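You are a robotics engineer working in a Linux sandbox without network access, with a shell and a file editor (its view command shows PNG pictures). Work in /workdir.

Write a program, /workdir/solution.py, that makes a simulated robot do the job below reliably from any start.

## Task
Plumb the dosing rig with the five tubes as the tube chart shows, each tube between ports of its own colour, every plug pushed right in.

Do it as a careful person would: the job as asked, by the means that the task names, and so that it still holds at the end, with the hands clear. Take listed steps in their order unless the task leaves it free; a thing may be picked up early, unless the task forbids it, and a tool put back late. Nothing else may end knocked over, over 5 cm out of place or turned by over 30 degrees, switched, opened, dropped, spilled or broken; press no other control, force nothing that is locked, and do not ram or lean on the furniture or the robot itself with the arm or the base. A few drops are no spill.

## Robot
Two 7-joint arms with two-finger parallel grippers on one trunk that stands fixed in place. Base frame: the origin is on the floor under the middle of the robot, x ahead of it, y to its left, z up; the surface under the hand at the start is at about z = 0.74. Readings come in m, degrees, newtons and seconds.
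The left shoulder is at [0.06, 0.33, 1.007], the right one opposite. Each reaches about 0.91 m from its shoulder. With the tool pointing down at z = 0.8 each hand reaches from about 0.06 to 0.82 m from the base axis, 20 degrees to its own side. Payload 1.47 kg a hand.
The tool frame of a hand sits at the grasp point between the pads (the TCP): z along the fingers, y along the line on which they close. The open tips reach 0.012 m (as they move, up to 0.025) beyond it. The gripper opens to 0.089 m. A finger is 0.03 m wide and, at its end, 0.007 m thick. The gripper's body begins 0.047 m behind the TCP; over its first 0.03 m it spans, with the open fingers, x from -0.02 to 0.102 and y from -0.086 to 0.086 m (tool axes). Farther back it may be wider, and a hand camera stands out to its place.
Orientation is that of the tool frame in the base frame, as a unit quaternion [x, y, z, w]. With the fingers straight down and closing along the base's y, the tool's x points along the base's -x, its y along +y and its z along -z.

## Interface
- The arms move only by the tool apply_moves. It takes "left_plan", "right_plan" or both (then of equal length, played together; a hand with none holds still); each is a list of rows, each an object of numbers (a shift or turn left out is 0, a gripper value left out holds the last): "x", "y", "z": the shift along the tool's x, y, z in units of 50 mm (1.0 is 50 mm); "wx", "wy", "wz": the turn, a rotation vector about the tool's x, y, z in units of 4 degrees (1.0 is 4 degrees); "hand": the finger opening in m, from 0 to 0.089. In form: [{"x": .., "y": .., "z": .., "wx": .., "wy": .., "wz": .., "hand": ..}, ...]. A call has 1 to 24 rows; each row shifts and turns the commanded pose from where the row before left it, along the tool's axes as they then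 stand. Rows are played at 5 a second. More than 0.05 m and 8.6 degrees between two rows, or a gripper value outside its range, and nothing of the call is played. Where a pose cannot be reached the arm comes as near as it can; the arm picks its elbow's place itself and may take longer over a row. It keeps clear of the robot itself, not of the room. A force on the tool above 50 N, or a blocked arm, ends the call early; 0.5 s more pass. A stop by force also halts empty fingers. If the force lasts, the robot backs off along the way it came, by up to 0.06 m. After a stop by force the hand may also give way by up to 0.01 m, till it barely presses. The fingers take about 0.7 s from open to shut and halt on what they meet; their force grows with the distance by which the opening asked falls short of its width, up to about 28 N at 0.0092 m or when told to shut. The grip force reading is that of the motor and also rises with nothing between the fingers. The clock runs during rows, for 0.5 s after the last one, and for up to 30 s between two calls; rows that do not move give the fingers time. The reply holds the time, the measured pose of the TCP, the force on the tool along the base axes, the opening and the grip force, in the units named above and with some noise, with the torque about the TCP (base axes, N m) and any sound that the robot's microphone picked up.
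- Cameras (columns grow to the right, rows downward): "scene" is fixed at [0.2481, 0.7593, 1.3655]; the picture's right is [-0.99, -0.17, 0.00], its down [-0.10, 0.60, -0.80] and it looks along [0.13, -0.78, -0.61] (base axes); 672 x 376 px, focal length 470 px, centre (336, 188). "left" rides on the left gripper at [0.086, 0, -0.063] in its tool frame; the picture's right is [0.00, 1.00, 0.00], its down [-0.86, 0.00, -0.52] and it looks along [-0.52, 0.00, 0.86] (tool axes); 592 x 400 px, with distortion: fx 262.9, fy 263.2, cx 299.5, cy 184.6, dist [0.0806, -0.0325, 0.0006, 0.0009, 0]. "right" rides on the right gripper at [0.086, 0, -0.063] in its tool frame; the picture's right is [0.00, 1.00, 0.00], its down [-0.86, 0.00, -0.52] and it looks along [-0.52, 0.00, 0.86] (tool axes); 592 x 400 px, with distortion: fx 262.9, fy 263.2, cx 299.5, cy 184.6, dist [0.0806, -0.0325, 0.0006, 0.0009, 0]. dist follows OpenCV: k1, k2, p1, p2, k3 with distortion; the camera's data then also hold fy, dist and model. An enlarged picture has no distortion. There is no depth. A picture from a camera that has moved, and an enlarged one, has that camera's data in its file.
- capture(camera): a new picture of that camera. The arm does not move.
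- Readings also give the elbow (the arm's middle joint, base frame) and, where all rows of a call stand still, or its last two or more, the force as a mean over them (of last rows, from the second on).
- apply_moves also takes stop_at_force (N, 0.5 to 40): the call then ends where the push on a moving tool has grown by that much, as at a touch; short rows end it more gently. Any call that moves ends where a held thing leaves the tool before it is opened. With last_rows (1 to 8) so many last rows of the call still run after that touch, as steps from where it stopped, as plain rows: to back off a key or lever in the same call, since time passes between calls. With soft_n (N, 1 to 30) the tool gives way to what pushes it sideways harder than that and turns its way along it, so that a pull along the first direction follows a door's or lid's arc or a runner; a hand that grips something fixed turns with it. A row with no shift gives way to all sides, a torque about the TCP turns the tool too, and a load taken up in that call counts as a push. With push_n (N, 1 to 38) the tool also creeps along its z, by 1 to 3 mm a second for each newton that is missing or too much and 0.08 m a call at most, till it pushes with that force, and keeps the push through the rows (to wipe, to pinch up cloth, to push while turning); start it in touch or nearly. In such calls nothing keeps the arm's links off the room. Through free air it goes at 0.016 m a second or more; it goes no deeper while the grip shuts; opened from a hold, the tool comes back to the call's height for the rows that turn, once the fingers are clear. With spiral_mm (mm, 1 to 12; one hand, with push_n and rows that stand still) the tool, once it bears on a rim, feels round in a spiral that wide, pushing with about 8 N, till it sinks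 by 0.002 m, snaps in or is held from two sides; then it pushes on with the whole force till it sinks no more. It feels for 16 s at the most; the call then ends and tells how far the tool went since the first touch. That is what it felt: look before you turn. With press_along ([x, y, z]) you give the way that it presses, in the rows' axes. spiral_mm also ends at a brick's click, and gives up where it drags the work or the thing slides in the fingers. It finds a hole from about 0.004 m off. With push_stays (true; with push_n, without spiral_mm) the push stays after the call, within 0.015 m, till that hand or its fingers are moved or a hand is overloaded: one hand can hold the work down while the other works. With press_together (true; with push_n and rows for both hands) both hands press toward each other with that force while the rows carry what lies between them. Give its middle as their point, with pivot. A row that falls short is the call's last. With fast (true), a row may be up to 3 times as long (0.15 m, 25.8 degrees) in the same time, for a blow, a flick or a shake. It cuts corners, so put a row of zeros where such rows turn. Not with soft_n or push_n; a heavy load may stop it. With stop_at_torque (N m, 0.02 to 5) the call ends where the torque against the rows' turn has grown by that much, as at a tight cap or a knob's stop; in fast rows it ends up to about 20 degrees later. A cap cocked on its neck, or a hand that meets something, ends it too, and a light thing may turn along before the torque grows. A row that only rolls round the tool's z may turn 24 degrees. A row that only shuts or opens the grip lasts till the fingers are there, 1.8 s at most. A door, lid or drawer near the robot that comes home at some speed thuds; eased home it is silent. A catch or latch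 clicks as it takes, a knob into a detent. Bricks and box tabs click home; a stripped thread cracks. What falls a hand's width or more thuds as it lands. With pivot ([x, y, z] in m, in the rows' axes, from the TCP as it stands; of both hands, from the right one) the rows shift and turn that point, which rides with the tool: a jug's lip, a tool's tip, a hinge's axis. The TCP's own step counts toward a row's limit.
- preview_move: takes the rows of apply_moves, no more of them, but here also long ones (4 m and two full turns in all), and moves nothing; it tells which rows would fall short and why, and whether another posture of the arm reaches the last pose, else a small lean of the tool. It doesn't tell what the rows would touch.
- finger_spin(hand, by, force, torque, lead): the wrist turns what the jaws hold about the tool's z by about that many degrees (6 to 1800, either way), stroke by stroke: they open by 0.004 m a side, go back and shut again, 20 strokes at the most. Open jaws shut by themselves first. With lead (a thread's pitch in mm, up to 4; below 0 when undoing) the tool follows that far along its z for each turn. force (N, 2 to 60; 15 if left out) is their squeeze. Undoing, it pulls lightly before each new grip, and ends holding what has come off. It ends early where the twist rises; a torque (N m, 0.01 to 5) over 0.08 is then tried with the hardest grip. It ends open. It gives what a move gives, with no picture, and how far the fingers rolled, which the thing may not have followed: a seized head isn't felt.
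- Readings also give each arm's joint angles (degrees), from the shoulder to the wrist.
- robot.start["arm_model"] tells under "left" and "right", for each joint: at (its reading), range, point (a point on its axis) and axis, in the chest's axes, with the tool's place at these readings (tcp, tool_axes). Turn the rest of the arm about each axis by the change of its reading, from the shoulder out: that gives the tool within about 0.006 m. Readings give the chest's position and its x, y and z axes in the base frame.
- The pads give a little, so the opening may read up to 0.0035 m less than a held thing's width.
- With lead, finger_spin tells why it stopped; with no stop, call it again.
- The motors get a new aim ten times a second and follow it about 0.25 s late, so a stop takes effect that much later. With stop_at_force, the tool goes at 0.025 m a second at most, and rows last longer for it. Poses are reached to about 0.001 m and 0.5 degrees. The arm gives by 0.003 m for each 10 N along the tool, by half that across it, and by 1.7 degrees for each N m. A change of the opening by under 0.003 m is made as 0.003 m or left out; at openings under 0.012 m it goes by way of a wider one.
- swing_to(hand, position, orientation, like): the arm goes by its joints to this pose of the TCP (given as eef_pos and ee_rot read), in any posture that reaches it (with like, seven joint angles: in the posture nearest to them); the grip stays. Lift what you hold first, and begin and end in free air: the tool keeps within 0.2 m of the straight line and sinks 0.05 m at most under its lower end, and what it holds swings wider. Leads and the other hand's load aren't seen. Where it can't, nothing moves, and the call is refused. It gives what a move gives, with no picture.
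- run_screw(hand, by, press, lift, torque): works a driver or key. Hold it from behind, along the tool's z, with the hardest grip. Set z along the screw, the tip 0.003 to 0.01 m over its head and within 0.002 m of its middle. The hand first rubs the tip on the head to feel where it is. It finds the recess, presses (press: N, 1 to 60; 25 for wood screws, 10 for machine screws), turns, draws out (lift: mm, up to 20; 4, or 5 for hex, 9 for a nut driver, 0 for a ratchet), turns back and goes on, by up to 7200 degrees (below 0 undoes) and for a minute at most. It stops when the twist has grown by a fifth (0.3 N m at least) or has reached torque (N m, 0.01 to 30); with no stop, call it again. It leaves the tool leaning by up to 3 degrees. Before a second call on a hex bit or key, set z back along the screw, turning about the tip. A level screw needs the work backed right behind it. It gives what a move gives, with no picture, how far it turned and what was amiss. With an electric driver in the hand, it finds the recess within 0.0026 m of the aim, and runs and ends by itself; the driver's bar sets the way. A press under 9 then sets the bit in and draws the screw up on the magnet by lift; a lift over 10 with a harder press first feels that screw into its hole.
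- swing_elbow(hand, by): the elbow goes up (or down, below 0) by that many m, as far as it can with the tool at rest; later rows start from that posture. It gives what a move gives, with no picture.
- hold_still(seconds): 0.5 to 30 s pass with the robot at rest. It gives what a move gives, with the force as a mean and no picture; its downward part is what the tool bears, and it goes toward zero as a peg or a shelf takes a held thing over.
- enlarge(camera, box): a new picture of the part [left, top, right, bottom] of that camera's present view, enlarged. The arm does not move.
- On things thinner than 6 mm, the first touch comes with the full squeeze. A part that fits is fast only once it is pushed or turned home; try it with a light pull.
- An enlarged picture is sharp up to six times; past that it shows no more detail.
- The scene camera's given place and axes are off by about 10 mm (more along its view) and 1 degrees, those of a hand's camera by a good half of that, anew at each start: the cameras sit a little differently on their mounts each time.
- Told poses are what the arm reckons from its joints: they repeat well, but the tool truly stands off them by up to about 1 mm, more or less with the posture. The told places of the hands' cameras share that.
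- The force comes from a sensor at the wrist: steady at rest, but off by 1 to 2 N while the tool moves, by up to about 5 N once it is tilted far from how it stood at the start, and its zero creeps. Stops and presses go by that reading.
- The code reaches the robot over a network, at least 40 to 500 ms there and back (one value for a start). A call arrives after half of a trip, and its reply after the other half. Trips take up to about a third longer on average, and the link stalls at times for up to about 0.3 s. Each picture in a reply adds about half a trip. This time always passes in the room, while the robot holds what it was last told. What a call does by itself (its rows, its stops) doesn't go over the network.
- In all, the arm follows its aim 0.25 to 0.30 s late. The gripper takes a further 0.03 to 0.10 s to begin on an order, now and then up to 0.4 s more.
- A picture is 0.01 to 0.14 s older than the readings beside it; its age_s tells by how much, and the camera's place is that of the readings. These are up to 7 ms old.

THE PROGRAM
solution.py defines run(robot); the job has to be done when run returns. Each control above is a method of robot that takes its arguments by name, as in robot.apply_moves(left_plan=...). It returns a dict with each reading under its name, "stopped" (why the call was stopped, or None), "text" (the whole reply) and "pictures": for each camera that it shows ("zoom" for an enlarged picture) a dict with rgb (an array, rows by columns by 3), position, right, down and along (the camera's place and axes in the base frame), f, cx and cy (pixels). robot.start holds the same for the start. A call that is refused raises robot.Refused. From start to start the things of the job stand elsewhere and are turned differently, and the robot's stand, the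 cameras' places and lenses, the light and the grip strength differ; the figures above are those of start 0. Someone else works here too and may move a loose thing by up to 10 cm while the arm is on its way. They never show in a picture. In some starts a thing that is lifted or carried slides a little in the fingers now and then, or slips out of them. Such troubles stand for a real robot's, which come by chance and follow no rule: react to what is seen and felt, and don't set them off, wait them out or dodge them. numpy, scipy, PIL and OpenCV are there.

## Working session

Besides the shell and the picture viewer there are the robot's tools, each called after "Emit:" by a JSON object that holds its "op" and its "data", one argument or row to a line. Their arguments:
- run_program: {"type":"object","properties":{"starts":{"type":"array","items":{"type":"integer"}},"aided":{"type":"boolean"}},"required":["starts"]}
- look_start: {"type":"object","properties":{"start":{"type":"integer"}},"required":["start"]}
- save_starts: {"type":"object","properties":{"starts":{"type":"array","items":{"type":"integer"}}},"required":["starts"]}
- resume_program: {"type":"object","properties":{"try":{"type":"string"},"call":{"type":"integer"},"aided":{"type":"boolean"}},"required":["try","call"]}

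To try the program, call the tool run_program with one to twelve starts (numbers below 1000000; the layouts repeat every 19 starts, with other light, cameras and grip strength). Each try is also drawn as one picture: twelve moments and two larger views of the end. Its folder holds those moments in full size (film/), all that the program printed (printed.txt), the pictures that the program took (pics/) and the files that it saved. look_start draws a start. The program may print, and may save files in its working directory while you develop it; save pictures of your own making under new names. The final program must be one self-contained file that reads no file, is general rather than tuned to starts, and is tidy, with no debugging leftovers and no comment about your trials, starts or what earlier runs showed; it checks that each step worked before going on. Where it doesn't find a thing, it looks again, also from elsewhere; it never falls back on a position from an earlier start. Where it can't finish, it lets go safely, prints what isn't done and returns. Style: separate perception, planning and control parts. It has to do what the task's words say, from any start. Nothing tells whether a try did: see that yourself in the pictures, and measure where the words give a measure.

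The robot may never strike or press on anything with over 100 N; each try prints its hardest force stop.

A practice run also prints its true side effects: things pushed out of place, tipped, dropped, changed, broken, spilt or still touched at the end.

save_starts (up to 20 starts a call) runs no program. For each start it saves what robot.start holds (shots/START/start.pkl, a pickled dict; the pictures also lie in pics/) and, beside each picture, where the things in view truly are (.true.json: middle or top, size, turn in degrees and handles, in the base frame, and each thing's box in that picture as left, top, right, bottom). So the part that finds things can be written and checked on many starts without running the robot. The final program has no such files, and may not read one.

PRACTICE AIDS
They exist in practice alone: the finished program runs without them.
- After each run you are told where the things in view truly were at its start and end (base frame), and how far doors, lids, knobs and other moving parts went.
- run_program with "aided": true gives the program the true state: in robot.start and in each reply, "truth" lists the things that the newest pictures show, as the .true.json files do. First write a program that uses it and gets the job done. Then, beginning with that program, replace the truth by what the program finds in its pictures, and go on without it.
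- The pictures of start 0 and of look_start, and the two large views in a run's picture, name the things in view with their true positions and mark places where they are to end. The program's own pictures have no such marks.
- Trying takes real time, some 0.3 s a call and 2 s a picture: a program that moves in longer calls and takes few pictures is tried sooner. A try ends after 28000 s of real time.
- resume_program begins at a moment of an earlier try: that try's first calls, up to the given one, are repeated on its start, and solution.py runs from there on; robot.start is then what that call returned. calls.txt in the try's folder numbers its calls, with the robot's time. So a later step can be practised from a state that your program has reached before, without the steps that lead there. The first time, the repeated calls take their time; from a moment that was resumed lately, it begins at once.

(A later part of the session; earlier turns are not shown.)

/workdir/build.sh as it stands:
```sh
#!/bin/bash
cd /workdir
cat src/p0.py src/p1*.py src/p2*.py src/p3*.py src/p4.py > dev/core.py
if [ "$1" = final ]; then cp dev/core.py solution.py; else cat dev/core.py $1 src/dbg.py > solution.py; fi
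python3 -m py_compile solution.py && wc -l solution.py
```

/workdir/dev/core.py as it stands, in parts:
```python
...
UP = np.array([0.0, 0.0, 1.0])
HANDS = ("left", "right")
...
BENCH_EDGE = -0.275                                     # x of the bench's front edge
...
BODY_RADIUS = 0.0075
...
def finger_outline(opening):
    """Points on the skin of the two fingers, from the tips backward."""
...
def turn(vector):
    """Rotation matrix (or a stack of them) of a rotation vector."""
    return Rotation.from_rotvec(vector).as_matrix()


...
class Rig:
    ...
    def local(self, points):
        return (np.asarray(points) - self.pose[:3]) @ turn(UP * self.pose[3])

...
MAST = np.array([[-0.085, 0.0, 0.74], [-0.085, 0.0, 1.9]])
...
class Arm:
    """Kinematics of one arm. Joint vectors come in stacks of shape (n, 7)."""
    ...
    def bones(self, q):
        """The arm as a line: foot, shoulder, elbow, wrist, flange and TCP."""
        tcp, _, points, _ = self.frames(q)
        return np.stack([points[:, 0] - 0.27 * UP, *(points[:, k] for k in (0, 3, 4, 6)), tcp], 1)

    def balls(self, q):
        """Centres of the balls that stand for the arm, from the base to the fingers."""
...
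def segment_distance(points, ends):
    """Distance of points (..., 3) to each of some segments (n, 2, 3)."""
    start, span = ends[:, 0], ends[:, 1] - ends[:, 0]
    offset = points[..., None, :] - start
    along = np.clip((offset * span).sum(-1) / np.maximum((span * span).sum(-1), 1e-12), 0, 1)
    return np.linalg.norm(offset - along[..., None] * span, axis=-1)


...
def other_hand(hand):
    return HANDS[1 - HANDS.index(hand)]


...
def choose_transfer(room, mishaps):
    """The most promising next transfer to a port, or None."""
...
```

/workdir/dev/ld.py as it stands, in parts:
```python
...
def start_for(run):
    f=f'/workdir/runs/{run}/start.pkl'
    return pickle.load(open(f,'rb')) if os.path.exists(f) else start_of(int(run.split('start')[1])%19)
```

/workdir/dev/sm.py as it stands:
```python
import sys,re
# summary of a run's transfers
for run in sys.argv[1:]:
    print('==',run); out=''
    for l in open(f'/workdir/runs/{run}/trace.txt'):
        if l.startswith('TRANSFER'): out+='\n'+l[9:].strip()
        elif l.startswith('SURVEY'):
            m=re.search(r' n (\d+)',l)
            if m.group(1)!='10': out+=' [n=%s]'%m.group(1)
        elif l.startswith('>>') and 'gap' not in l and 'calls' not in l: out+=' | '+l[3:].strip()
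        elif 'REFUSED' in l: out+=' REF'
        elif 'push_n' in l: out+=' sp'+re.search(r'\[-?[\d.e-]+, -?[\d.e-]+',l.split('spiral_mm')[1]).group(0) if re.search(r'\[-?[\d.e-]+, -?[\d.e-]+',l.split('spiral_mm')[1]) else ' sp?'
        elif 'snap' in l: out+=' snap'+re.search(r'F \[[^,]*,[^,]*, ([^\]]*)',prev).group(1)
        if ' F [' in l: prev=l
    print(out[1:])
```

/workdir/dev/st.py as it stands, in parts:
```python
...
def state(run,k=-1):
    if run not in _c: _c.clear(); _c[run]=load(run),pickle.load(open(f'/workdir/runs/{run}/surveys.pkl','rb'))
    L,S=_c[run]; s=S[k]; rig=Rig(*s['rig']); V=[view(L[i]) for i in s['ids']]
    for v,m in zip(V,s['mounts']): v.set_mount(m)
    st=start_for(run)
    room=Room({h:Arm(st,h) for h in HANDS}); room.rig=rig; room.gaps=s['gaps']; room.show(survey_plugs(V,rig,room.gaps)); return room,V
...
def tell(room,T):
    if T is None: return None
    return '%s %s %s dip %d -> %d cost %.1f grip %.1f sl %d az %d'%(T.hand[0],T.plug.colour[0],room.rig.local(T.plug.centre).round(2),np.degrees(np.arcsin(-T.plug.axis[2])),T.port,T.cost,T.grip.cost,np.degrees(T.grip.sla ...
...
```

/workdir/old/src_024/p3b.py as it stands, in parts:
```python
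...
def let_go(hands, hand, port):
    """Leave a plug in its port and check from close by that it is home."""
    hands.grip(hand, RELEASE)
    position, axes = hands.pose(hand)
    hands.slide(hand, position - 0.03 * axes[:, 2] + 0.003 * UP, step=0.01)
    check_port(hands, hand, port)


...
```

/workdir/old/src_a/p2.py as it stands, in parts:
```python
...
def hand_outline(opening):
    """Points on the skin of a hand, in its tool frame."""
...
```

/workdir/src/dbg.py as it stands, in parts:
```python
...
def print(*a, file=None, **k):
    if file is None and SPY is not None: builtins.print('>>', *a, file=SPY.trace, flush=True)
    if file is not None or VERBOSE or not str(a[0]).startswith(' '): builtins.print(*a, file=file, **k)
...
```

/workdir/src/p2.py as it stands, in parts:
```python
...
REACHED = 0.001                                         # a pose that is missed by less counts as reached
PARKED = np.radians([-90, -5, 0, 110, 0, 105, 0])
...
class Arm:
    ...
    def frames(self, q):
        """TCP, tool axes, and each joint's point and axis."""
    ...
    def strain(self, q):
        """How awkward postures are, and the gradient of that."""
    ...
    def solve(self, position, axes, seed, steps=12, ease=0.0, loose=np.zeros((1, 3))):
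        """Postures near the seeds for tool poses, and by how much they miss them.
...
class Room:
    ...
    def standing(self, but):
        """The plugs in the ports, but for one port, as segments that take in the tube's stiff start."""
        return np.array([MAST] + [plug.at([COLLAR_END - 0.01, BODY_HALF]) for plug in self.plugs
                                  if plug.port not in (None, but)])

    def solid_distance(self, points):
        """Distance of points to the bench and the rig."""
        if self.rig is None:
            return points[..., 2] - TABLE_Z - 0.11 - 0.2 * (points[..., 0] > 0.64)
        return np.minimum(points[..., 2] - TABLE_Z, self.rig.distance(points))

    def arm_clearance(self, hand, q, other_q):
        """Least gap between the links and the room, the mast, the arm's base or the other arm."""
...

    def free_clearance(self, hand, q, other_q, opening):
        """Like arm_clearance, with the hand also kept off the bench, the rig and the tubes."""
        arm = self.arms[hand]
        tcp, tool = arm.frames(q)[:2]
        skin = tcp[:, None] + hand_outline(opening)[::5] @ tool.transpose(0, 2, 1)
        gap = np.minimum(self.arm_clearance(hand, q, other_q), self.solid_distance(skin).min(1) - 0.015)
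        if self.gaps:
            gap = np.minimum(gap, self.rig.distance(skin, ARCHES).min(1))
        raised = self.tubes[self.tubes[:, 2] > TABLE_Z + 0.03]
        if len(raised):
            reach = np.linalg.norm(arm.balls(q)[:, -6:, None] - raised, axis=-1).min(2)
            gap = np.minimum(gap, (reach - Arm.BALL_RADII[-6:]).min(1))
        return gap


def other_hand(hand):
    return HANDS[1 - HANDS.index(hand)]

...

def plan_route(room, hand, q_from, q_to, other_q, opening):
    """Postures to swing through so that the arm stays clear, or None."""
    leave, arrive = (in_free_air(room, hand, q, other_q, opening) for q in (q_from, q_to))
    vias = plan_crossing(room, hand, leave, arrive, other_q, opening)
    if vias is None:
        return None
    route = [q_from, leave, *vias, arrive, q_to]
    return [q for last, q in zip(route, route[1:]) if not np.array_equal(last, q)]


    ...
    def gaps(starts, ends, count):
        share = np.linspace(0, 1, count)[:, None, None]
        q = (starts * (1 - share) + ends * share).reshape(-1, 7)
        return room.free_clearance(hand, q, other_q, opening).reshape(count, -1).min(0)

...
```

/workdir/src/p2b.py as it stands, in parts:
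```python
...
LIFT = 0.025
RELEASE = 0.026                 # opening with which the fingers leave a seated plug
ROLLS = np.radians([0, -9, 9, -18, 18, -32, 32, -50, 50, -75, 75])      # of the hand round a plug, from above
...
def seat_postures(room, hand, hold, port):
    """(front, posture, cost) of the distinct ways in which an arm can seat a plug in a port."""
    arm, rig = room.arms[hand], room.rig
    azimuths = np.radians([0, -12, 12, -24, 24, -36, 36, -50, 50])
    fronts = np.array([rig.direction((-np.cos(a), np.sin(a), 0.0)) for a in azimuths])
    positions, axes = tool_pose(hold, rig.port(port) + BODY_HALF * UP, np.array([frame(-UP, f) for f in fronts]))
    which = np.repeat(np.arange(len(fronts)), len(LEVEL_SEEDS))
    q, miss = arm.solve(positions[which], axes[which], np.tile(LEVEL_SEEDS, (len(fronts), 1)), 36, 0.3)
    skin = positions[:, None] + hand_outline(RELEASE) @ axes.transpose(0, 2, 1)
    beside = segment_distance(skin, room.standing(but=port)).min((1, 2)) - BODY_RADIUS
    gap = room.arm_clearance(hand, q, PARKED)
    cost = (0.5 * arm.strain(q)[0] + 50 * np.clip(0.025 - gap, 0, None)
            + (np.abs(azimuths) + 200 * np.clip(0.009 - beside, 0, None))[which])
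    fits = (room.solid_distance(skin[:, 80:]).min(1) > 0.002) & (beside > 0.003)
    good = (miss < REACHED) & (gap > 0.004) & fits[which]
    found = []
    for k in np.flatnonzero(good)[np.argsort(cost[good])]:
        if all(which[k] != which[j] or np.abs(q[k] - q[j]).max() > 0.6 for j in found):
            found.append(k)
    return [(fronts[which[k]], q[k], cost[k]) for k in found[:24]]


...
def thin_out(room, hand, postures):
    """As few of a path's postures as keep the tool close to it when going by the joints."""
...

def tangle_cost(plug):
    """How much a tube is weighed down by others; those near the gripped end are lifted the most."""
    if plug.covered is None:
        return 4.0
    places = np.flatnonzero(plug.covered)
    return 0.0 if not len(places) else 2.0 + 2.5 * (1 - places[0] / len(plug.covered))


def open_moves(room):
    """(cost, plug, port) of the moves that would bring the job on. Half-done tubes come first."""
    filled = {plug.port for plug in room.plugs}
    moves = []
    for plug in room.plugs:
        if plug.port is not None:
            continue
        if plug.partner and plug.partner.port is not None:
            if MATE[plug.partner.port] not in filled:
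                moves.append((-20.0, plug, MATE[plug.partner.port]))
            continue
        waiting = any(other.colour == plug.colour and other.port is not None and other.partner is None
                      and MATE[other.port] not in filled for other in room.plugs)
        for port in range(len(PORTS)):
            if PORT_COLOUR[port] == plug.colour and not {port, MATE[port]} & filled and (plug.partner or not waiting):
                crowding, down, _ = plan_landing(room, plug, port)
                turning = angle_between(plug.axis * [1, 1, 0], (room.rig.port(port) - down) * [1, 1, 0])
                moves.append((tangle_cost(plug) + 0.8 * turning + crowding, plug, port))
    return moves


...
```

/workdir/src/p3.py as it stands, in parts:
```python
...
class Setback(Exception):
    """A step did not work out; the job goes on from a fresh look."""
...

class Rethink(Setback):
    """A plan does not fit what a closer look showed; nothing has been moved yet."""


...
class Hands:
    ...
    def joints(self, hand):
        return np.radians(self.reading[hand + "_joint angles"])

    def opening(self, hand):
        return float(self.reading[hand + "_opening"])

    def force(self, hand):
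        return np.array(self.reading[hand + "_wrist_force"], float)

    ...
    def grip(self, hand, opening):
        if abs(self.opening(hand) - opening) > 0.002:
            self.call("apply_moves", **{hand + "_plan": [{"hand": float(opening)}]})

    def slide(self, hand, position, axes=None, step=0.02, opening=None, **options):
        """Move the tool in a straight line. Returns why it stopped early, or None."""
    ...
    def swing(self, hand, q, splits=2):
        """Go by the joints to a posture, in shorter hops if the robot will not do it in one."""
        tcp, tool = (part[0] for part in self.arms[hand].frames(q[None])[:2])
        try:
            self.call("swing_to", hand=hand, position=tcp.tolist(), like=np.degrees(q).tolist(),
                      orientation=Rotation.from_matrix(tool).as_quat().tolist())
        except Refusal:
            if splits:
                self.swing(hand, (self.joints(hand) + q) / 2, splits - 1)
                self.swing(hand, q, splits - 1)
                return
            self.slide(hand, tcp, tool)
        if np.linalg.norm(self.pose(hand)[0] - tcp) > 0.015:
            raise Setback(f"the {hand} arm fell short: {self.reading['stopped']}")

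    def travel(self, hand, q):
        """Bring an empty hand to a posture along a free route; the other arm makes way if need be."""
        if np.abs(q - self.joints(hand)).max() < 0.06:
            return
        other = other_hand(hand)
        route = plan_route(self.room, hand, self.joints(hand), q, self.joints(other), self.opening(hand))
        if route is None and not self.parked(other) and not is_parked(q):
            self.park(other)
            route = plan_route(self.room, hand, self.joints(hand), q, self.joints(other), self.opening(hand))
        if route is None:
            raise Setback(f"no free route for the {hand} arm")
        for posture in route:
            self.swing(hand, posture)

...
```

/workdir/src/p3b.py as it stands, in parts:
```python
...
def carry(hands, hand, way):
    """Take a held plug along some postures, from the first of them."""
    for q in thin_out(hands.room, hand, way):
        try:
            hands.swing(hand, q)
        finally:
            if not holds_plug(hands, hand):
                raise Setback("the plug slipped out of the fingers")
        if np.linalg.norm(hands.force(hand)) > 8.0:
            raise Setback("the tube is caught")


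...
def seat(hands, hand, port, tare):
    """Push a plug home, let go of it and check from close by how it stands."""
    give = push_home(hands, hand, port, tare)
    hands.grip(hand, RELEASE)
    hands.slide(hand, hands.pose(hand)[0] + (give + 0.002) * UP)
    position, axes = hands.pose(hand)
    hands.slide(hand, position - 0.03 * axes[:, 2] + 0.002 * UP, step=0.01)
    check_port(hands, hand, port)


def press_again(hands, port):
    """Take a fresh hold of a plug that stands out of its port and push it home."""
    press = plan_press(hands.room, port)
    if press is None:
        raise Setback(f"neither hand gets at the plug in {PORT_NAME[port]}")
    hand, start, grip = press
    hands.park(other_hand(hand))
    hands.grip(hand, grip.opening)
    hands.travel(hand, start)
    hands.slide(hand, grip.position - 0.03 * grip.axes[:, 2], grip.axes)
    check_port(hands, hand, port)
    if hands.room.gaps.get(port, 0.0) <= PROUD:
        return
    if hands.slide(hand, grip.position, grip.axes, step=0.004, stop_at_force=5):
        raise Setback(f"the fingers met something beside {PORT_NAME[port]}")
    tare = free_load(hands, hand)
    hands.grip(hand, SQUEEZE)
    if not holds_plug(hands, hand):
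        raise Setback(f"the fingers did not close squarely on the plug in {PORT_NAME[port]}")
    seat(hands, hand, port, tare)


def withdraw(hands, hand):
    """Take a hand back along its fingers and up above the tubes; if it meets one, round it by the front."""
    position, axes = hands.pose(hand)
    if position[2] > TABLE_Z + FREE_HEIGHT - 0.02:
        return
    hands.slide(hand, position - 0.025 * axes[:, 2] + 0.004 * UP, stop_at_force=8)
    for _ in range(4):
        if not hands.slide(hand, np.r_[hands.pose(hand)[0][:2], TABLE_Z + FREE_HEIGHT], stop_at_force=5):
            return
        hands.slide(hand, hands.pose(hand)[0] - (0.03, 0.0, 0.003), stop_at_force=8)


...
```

```bash
cd /workdir/dev && cat > t53.py <<'E'
from ld import *
import re
# model clearances (own, other) at postures reached by swings, and at postures just before a refusal
rows=[]
for f in sorted(glob.glob('/workdir/runs/02[45]*/trace.txt')):
    run=f.split('/')[-2]; st=start_for(run); arms={h:Arm(st,h) for h in HANDS}; Q={h:np.radians(st[h+'_joint angles']) for h in HANDS}
    ref=0
    for l in open(f):
        if l.startswith('REFUSED'): ref+=1; continue
        m=re.match(r'(\d+) (\w+) (\w) t .* q \[([^\]]*)\]',l)
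        if not m: continue
        h='left' if m.group(3)=='l' else 'right'; q=np.radians(eval(m.group(4))); Q[h]=q
        arm=arms[h]; balls=arm.balls(q[None]); R=Arm.BALL_RADII; w=9
        own=(np.linalg.norm(balls[:,w:,None]-balls[:,None,:4],axis=-1)-R[w:,None]-R[:4])[0]
        b=arm.bones(q[None]); mid=np.concatenate([b[:,2:],(b[:,2:-1]+b[:,3:])/2],1); o=arms[other_hand(h)].bones(Q[other_hand(h)][None])[0]
        oth=segment_distance(mid,np.stack([o[:-1],o[1:]],1)).min()
        mast=(segment_distance(balls[:,2:],MAST[None])[...,0]-R[2:]-0.04).min()
        rows.append((run,int(m.group(1)),m.group(2),ref,own.min(),np.unravel_index(own.argmin(),own.shape),oth,mast,np.degrees(q).round().astype(int).tolist())); ref=0
sw=[r for r in rows if r[2]=='swing']
print('least own at swing ends',[(round(r[4],3),r[3]) for r in sorted(sw,key=lambda r:r[4])[:30]])
print('least other',[(round(r[6],3),r[3]) for r in sorted(sw,key=lambda r:r[6])[:30]])
for r in rows:
    if r[3] and r[0].startswith('025') and r[0]!='025_start37': print(r[0],r[1],r[2],r[3],'own %.3f'%r[4],[int(x) for x in r[5]],'oth %.3f mast %.3f'%r[6:8],r[8])
E
python3 t53.py | sed 's/np.float64//g'; python3 sm.py 025_start21 025_start23 | cut -c1-200
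```

```text
least own at swing ends [((0.01), 0), ((0.013), 0), ((0.015), 0), ((0.02), 0), ((0.025), 0), ((0.025), 0), ((0.028), 0), ((0.03), 0), ((0.03), 0), ((0.03), 1), ((0.03), 1), ((0.03), 0), ((0.03), 0), ((0.03), 0), ((0.035), 0), ((0.035), 0), ((0.04), 0), ((0.041), 0), ((0.046), 0), ((0.046), 0), ((0.046), 0), ((0.046), 0), ((0.048), 0), ((0.048), 0), ((0.048), 0), ((0.051), 0), ((0.051), 0), ((0.051), 0), ((0.051), 0), ((0.053), 0)]
least other [((0.208), 0), ((0.21), 0), ((0.212), 0), ((0.212), 0), ((0.213), 0), ((0.213), 0), ((0.214), 0), ((0.215), 1), ((0.216), 0), ((0.216), 0), ((0.217), 0), ((0.218), 0), ((0.218), 1), ((0.218), 0), ((0.22), 0), ((0.221), 0), ((0.221), 0), ((0.221), 0), ((0.222), 0), ((0.222), 0), ((0.222), 0), ((0.222), 0), ((0.222), 0), ((0.222), 0), ((0.223), 0), ((0.223), 1), ((0.223), 1), ((0.224), 0), ((0.224), 0), ((0.224), 0)]
025_start21 267 swing 1 own 0.178 [0, 1] oth 0.334 mast 0.107 [58, 3, 18, 145, -128, 91, 64]
025_start21 268 swing 1 own 0.198 [0, 2] oth 0.318 mast 0.109 [59, 15, 18, 140, -132, 106, 69]
025_start21 464 swing 1 own 0.191 [0, 2] oth 0.323 mast 0.069 [70, 12, 14, 142, -111, 110, 60]
025_start21 466 swing 1 own 0.168 [0, 0] oth 0.371 mast 0.099 [67, 26, 11, 146, -116, 134, 78]
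025_start21 470 swing 1 own 0.066 [0, 1] oth 0.526 mast 0.221 [-13, 11, 60, 167, -131, 96, 146]
025_start21 471 swing 1 own 0.061 [0, 1] oth 0.540 mast 0.234 [-21, 10, 64, 168, -137, 93, 152]
025_start21 472 apply 1 own 0.056 [0, 1] oth 0.556 mast 0.247 [-24, 7, 63, 169, -142, 88, 159]
025_start21 473 swing 1 own 0.061 [0, 1] oth 0.566 mast 0.260 [-32, 15, 66, 168, -148, 92, 159]
025_start21 474 swing 1 own 0.061 [0, 1] oth 0.570 mast 0.262 [-35, 19, 67, 168, -150, 94, 160]
025_start21 475 apply 1 own 0.061 [0, 1] oth 0.570 mast 0.264 [-36, 18, 68, 168, -150, 93, 163]
025_start21 515 swing 1 own 0.191 [0, 2] oth 0.453 mast 0.254 [29, 13, 2, 142, -77, -13, 52]
025_start23 433 swing 2 own 0.183 [0, 1] oth 0.339 mast 0.081 [62, 10, 20, 144, -110, 110, 62]
025_start23 435 swing 1 own 0.180 [0, 0] oth 0.362 mast 0.106 [63, 26, 14, 144, -117, 136, 76]
025_start23 439 swing 1 own 0.061 [0, 1] oth 0.526 mast 0.217 [-16, 10, 64, 168, -130, 96, 146]
025_start23 440 swing 1 own 0.061 [0, 1] oth 0.540 mast 0.234 [-25, 10, 68, 168, -136, 93, 151]
025_start23 441 apply 1 own 0.056 [0, 1] oth 0.552 mast 0.244 [-24, 8, 64, 169, -140, 89, 158]
025_start23 442 swing 1 own 0.056 [0, 1] oth 0.561 mast 0.251 [-30, 15, 66, 169, -146, 93, 159]
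025_start23 443 apply 2 own 0.061 [0, 1] oth 0.565 mast 0.259 [-31, 16, 65, 168, -148, 93, 161]
025_start23 444 apply 1 own 0.061 [0, 1] oth 0.565 mast 0.260 [-32, 16, 66, 168, -148, 92, 165]
025_start25 349 swing 1 own 0.237 [0, 2] oth 0.258 mast 0.106 [62, 13, 17, 128, -124, 81, 53]
025_start25 350 swing 1 own 0.244 [0, 3] oth 0.251 mast 0.114 [63, 20, 16, 126, -133, 90, 59]
025_start33 271 swing 1 own 0.250 [0, 3] oth 0.264 mast 0.127 [62, 15, 14, 122, -123, 76, 52]
== 025_start21
r b [-0.13  0.09  0.01] dip -1 -> 5 cost 1.9 grip 0.3 sl 84 d4.5 o34 az 36 (0, 0) sp[-0.001, 0.0005 snap18.3
l b [-0.11 -0.26  0.02] dip 30 -> 7 cost 0.6 grip 0.0 sl 80 d9.6 o34 az -12 (0, 0) sp[0.0001, -0.0005 snap12.7
l b [-0.19 -0.35  0.01] dip -2 -> 3 cost 2.3 grip 0.3 sl 84 d4.2 o34 az -36 (0, 0) sp[0.0011, 0.0001 snap14.3
r b [-0.07  0.22  0.03] dip 11 -> 1 cost 2.0 grip 1.4 sl 89 d7.3 o34 az -12 (0, 0) | setback: the blue plug is not where it was seen
r b [-0.06  0.22  0.02] dip 27 -> 1 cost 4.7 grip 2.9 sl 84 d8.6 o25 az -12 (0, 0) | setback: the right hand cannot line up with the blue plug
l b [-0.06  0.22  0.02] dip 33 -> 1 cost 9.0 grip 6.4 sl 84 d4.3 o25 az -36 (0, 0) sp[-0.0001, -0.0007 snap19.2
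l g [-0.14  0.14  0.01] dip -2 -> 4 cost 3.7 grip 0.3 sl 84 d5.0 o34 az 0 (0, 1) REF REF sp[-0.0001, -0.0002 snap25.2
l g [-0.1  -0.21  0.02] dip 28 -> 6 cost 1.4 grip 0.0 sl 80 d9.6 o34 az -12 (0, 0) sp[0.0001, -0.0005 snap17.3
l g [-0.26  0.1   0.01] dip -3 -> 0 cost 5.0 grip 0.4 sl 84 d4.0 o34 az 50 (0, 1) sp[-0.0006, -0.0011 snap14.2
r g [-0.1   0.03  0.02] dip 31 -> 2 cost 0.4 grip 0.0 sl 84 d8.6 o34 az 0 (0, 0) sp[-0.0001, 0.0005 snap17.1
r y [-0.09 -0.11  0.01] dip -8 -> 9 cost 10.1 grip 1.5 sl 89 d5.1 o34 az 0 (2, 2) REF REF REF REF REF REF REF REF sp[0.0012, 0.0014 snap13.8
l y [-0.09 -0.1   0.02] dip 40 -> 8 cost 0.8 grip 0.0 sl 80 d9.6 o34 az -12 (0, 0) REF sp[0.0003, -0.0009 snap14.3 | all ten plugs are home
== 025_start23
r b [-0.11  0.04  0.01] dip -3 -> 5 cost 1.8 grip 0.3 sl 84 d5.3 o34 az 36 (0, 0) sp[-0.0001, 0.0008 snap19.6
l b [-0.11 -0.25  0.02] dip 29 -> 7 cost 0.5 grip 0.0 sl 80 d9.6 o34 az 0 (0, 0) sp[0.0001, -0.0009 snap23.2
l b [-0.2  -0.24  0.01] dip -1 -> 3 cost 2.3 grip 0.3 sl 84 d4.7 o34 az -36 (0, 0) sp[-0.0005, -0.0007 snap22.6
r b [-0.13  0.17  0.02] dip 33 -> 1 cost 1.4 grip 1.0 sl 70 d12.1 o34 az 0 (0, 0) sp[-0.0009, -0.0003 snap22.9
l g [-0.26 -0.12  0.01] dip 0 -> 6 cost 3.6 grip 0.4 sl 80 d4.3 o34 az -24 (0, 1) sp[0.0007, -0.0007 snap21.3
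r g [-0.11  0.08  0.02] dip 29 -> 4 cost 0.6 grip 0.0 sl 84 d8.6 o34 az 0 (0, 0) sp[-0.0004, 0.0009 snap14.9
l g [-0.17  0.27  0.01] dip 1 -> 0 cost 4.8 grip 0.3 sl 84 d5.3 o34 az 50 (0, 1) sp[0.0, 0.0002 snap17.7
r g [-0.09  0.03  0.02] dip 32 -> 2 cost 0.4 grip 0.0 sl 84 d8.6 o34 az 0 (0, 0) sp[-0.0007, -0.0005 snap16.2
r y [-0.05 -0.18  0.01] dip -3 -> 9 cost 11.8 grip 3.3 sl 89 d3.2 o25 az 0 (2, 2) REF REF REF REF REF REF REF REF REF REF sp[-0.0002, 0.0004 snap23.5
l y [-0.09 -0.1   0.02] dip 32 -> 8 cost 0.9 grip 0.2 sl 80 d8.9 o34 az -12 (0, 0) sp[0.0001, -0.0004 snap16.8 | all ten plugs are home
```

```bash
cd /workdir && cp -r src old/src_025 && python3 - <<'E'
import re
def sub(f,a,b):
    s=open(f).read(); assert s.count(a)==1,(f,a,s.count(a)); open(f,'w').write(s.replace(a,b))
# --- planning: hand clearance apart, escape
sub('src/p2.py','''    def free_clearance(self, hand, q, other_q, opening):
        """Like arm_clearance, with the hand also kept off the bench, the rig and the tubes."""
        arm = self.arms[hand]
        tcp, tool = arm.frames(q)[:2]
        skin = tcp[:, None] + hand_outline(opening)[::5] @ tool.transpose(0, 2, 1)
        gap = np.minimum(self.arm_clearance(hand, q, other_q), self.solid_distance(skin).min(1) - 0.015)
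''','''    def hand_clearance(self, hand, q, opening):
        """Least gap, less a margin, between a hand and the bench, the rig or the tubes."""
        arm = self.arms[hand]
        tcp, tool = arm.frames(q)[:2]
        skin = tcp[:, None] + hand_outline(opening)[::5] @ tool.transpose(0, 2, 1)
        gap = self.solid_distance(skin).min(1) - 0.015
''')
sub('src/p2.py','''            gap = np.minimum(gap, (reach - Arm.BALL_RADII[-6:]).min(1))
        return gap
''','''            gap = np.minimum(gap, (reach - Arm.BALL_RADII[-6:]).min(1))
        return gap

    def free_clearance(self, hand, q, other_q, opening):
        return np.minimum(self.arm_clearance(hand, q, other_q), self.hand_clearance(hand, q, opening))
''')
sub('src/p2.py','''def plan_route(''','''def plan_escape(room, hand, q, other_q, opening, wanted):
    """A tool pose close by that brings a cramped arm nearer to a wanted clearance, or None."""
    arm = room.arms[hand]
    tcp, tool = arm.frames(q[None])[:2]
    steps = np.vstack([np.zeros(6), np.eye(6), -np.eye(6)]) * np.repeat([0.025, 0.12], 3)
    positions, axes = tcp + steps[:, :3], turn(steps[:, 3:]) @ tool
    options, miss = arm.solve(positions, axes, np.tile(q, (len(steps), 1)), 10)
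    worth = (np.minimum(room.arm_clearance(hand, options, other_q), wanted)
             + np.minimum(room.hand_clearance(hand, options, opening), 0.0) - miss - 0.002 * steps.any(1))
    k = np.argmax(worth)
    return (positions[k], axes[k]) if k and room.arm_clearance(hand, q[None], other_q)[0] < wanted else None


def plan_route(''')
# --- seats leave room to back off
sub('src/p2b.py','''    gap = room.arm_clearance(hand, q, PARKED)
    cost = (0.5 * arm.strain(q)[0] + 50 * np.clip(0.025 - gap, 0, None)
''','''    gap = room.arm_clearance(hand, q, PARKED)
    backed_off = arm.solve((positions - BACK_OFF * axes[:, :, 2])[which], axes[which], q, 4)[0]
    cost = (0.5 * arm.strain(q)[0] + 50 * np.clip(0.025 - gap, 0, None)
            + 80 * np.clip(0.005 - room.arm_clearance(hand, backed_off, PARKED), 0, None)
''')
sub('src/p2b.py','''RELEASE = 0.026 ''','''BACK_OFF = 0.03                 # how far the fingers draw back from a seated plug for a look at it
RELEASE = 0.026 ''')
sub('src/p3b.py','position - 0.03 * axes[:, 2] + 0.002 * UP, step=0.01','position - BACK_OFF * axes[:, 2] + 0.002 * UP, step=0.01')
sub('src/p3b.py','grip.position - 0.03 * grip.axes[:, 2], grip.axes)','grip.position - BACK_OFF * grip.axes[:, 2], grip.axes)')
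# --- riders slide toward the far end
sub('src/p2b.py','''def tangle_cost(plug):
    """How much a tube is weighed down by others; those near the gripped end are lifted the most."""
    if plug.covered is None:
        return 4.0
    places = np.flatnonzero(plug.covered)
    return 0.0 if not len(places) else 2.0 + 2.5 * (1 - places[0] / len(plug.covered))
''','''def tangle_cost(room, plug):
    """The risk in lifting a tube that others lie on.

    Those near the gripped end are lifted the most. They slide off toward the other end, and
    fall if that is at the bench's edge.
    """
    if plug.covered is None:
        return 4.0
    places = np.flatnonzero(plug.covered)
    if not len(places):
        return 0.0
    brink = max(0.0, BENCH_EDGE + 0.06 - room.rig.local(plug.partner.centre)[0])
    return 2.0 + 2.5 * (1 - places[0] / len(plug.covered)) + 100 * brink
''')
sub('src/p2b.py','tangle_cost(plug) + 0.8','tangle_cost(room, plug) + 0.8')
# --- control
sub('src/p3.py','''    def travel(self, hand, q):
        """Bring an empty hand to a posture along a free route; the other arm makes way if need be."""
        if np.abs(q - self.joints(hand)).max() < 0.06:
            return
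        other = other_hand(hand)
''','''    def make_room(self, hand, wanted):
        """Edge a cramped arm away from what it is close to."""
        for _ in range(6):
            pose = plan_escape(self.room, hand, self.joints(hand), self.joints(other_hand(hand)),
                               self.opening(hand), wanted)
            if pose is None or self.slide(hand, *pose, stop_at_force=8):
                return

    def travel(self, hand, q):
        """Bring an empty hand to a posture; if the way is barred, once more from a freer start."""
        try:
            self.follow_route(hand, q)
        except Barred:
            self.make_room(hand, 0.07)
            self.follow_route(hand, q)

    def follow_route(self, hand, q):
        """Swing to a posture along a free route; the other arm makes way if need be."""
        if np.abs(q - self.joints(hand)).max() < 0.06:
            return
        other = other_hand(hand)
''')
sub('src/p3.py','raise Setback(f"no free route','raise Barred(f"no free route')
sub('src/p3.py','raise Setback(f"the {hand} arm fell short: {self.reading[\'stopped\']}")','raise Barred(f"the {hand} arm fell short")')
sub('src/p3.py','''class Rethink(''','''class Barred(Setback):
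    """An arm found no way to where it should go."""


class Rethink(''')
sub('src/p3b.py','''    for q in thin_out(hands.room, hand, way):
        try:''','''    for q in thin_out(hands.room, hand, way):
        before = hands.force(hand)
        try:''')
sub('src/p3b.py','np.linalg.norm(hands.force(hand)) > 8.0','np.linalg.norm(hands.force(hand) - before) > 10.0')
sub('src/p3b.py','''    hands.slide(hand, position - 0.025 * axes[:, 2] + 0.004 * UP, stop_at_force=8)
''','''    hands.make_room(hand, 0.025)
    position, axes = hands.pose(hand)
    hands.slide(hand, position - 0.025 * axes[:, 2] + 0.004 * UP, stop_at_force=8)
    hands.make_room(hand, 0.005)
''')
E
sed -n '/^def withdraw/,/^def lay_down/p' src/p3b.py
cat > dev/t51.py <<'E'
import re,glob,numpy as np
for f in sorted(glob.glob('/workdir/runs/02[45]*/trace.txt')):
    worst=0; last=None
    for l in open(f):
        m=re.match(r'\d+ (\w+) (\w) t .* F \[([^\]]*)\].* o ([\d.]+)',l)
        if not m: continue
        F=np.array(eval(m.group(3))); o=float(m.group(4))
        if 0.0105<o<0.0175 and m.group(1)=='swing': worst=max(worst,np.linalg.norm(F-last))
        last=F
    print('%.1f'%worst,end=' ')
E
python3 dev/t51.py
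```

```text
def withdraw(hands, hand):
    """Take a hand back along its fingers and up above the tubes; if it meets one, round it by the front."""
    position, axes = hands.pose(hand)
    if position[2] > TABLE_Z + FREE_HEIGHT - 0.02:
        return
    hands.make_room(hand, 0.025)
    position, axes = hands.pose(hand)
    hands.slide(hand, position - 0.025 * axes[:, 2] + 0.004 * UP, stop_at_force=8)
    hands.make_room(hand, 0.005)
    for _ in range(4):
        if not hands.slide(hand, np.r_[hands.pose(hand)[0][:2], TABLE_Z + FREE_HEIGHT], stop_at_force=5):
            return
        hands.slide(hand, hands.pose(hand)[0] - (0.03, 0.0, 0.003), stop_at_force=8)


def clear_hands(hands):
    """Open the hands and bring them into free air."""
    for hand in HANDS:
        with tolerating("a hand was left where it is"):
            if hands.opening(hand) < 0.02:
                hands.grip(hand, RELEASE)
            if not hands.parked(hand):
                withdraw(hands, hand)


def lay_down(hands, hand):
1.2 1.5 1.2 1.2 0.9 1.1 2.4 3.4 2.6 1.9 0.9 0.9 1.2 2.1 1.4 1.4 1.3 2.5 1.6 0.7 7.0 2.1 1.2 0.9 
```

```bash
cd /workdir && python3 - <<'E'
def sub(f,a,b):
    s=open(f).read(); assert s.count(a)==1,(f,a,s.count(a)); open(f,'w').write(s.replace(a,b))
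sub('src/p3b.py','''    hands.make_room(hand, 0.025)
    position, axes = hands.pose(hand)
''','')
sub('src/p3b.py','hands.make_room(hand, 0.005)','hands.make_room(hand, 0.0)')
sub('src/p3b.py','- before) > 10.0','- before) > 12.0')
sub('src/p2.py','''    worth = (np.minimum(room.arm_clearance(hand, options, other_q), wanted)
             + np.minimum(room.hand_clearance(hand, options, opening), 0.0) - miss - 0.002 * steps.any(1))
    k = np.argmax(worth)
    return (positions[k], axes[k]) if k and room.arm_clearance(hand, q[None], other_q)[0] < wanted else None
''','''    gap, hand_gap = room.arm_clearance(hand, options, other_q), room.hand_clearance(hand, options, opening)
    allowed = (miss < REACHED) & (hand_gap > min(hand_gap[0], 0.0) - 0.006)
    k = np.argmax(np.where(allowed, gap - 0.002 * steps.any(1), -np.inf))
    return (positions[k], axes[k]) if k and gap[0] < wanted else None
''')
sub('src/p3b.py','''def clear_hands(hands):''','''def let_go(hands, hand):
    """Open a hand: wide, so that nothing stays hooked in it, unless other things are close."""
    position, axes = hands.pose(hand)
    fingers = position + finger_outline(0.06) @ axes.T
    roomy = (hands.room.solid_distance(fingers).min() > 0.004
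             and segment_distance(fingers, hands.room.standing(but=None)).min() > BODY_RADIUS + 0.004)
    hands.grip(hand, 0.06 if roomy else RELEASE)


def clear_hands(hands):''')
sub('src/p3b.py','''                hands.grip(hand, RELEASE)
            if not''','''                let_go(hands, hand)
            if not''')
E
./build.sh dev/notes.py; cd dev; cat t46.py; cat > t54.py <<'E'
from st import *
room,V=state('025_start37',5)
qo=np.radians([-86,-5,-4,110,0,105,42]); room.gaps[0]=0.0
for q in ([72,60,6,77,-92,88,136],[71,48,6,82,-91,88,130]):
    q=np.radians(q)
    for i in range(6):
        p=plan_escape(room,'right',q,qo,0.026,0.0)
        if p is None: break
        q=room.arms['right'].solve(p[0][None],p[1][None],q[None])[0][0]
        print(i,p[0].round(3),p[1][:,2].round(2),room.arm_clearance('right',q[None],qo),room.hand_clearance('right',q[None],0.026))
print(tell(room,choose_transfer(state('025_start37',5)[0],[])))
for k in (0,1,2):
    room,V=state('025_start33',k); print(tell(room,choose_transfer(room,[])))
E
python3 t54.py
```

```text
2115 solution.py
from st import *
ST={}
for f in sorted(glob.glob('states*.pkl')): ST.update(pickle.load(open(f,'rb')))
def room_of(key):
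    st=start_for(key[0]); room=Room({h:Arm(st,h) for h in HANDS}); room.rig,room.gaps,plugs=ST[key]; room.show(plugs); return room
if __name__=='__main__':
  part,parts=map(int,sys.argv[1:3])
  for key in list(ST)[part::parts]:
    room=room_of(key); t=time.process_time(); T=choose_transfer(room,[]); t=time.process_time()-t
    if T is None:
        S=choose_shift(room,[]); print(key,'NONE moves',len(open_moves(room)),'shift',S and (S.hand,round(S.cost,1),S.grip.depth),flush=True); continue
    t2=time.process_time(); r=plan_route(room,T.hand,np.radians([30,-21,11,129,-6,61,44]),T.above,PARKED,0.034); t2=time.process_time()-t2
    print(key,'cpu %.1f %.1f'%(t,t2),tell(room,T),'d%.1f'%(T.grip.depth*1e3),'route',r and len(r),'thin',len(thin_out(room,T.hand,T.carry)),flush=True)
0 [0.471 0.224 0.834] [ 0.97 -0.21 -0.09] [-0.0188] [-0.0042]
1 [0.471 0.224 0.834] [ 0.99 -0.09 -0.09] [-0.0017] [-0.0069]
2 [0.471 0.224 0.834] [ 1.    0.03 -0.09] [0.0183] [-0.0094]
0 [0.454 0.219 0.935] [ 0.99 -0.1  -0.09] [-0.0101] [0.0053]
1 [0.454 0.219 0.935] [ 1.    0.02 -0.09] [0.0125] [0.0068]
l b [-0.12 -0.02  0.01] dip -3 -> 5 cost 3.0 grip 0.2 sl 84 az 12
r g [-0.13  0.26  0.01] dip -2 -> 4 cost 2.0 grip 0.5 sl 84 az 36
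l g [-0.04 -0.22  0.02] dip 35 -> 6 cost 2.6 grip 2.2 sl 80 az -12
l b [-0.26 -0.22  0.01] dip -3 -> 7 cost 2.8 grip 0.5 sl 80 az -12
```

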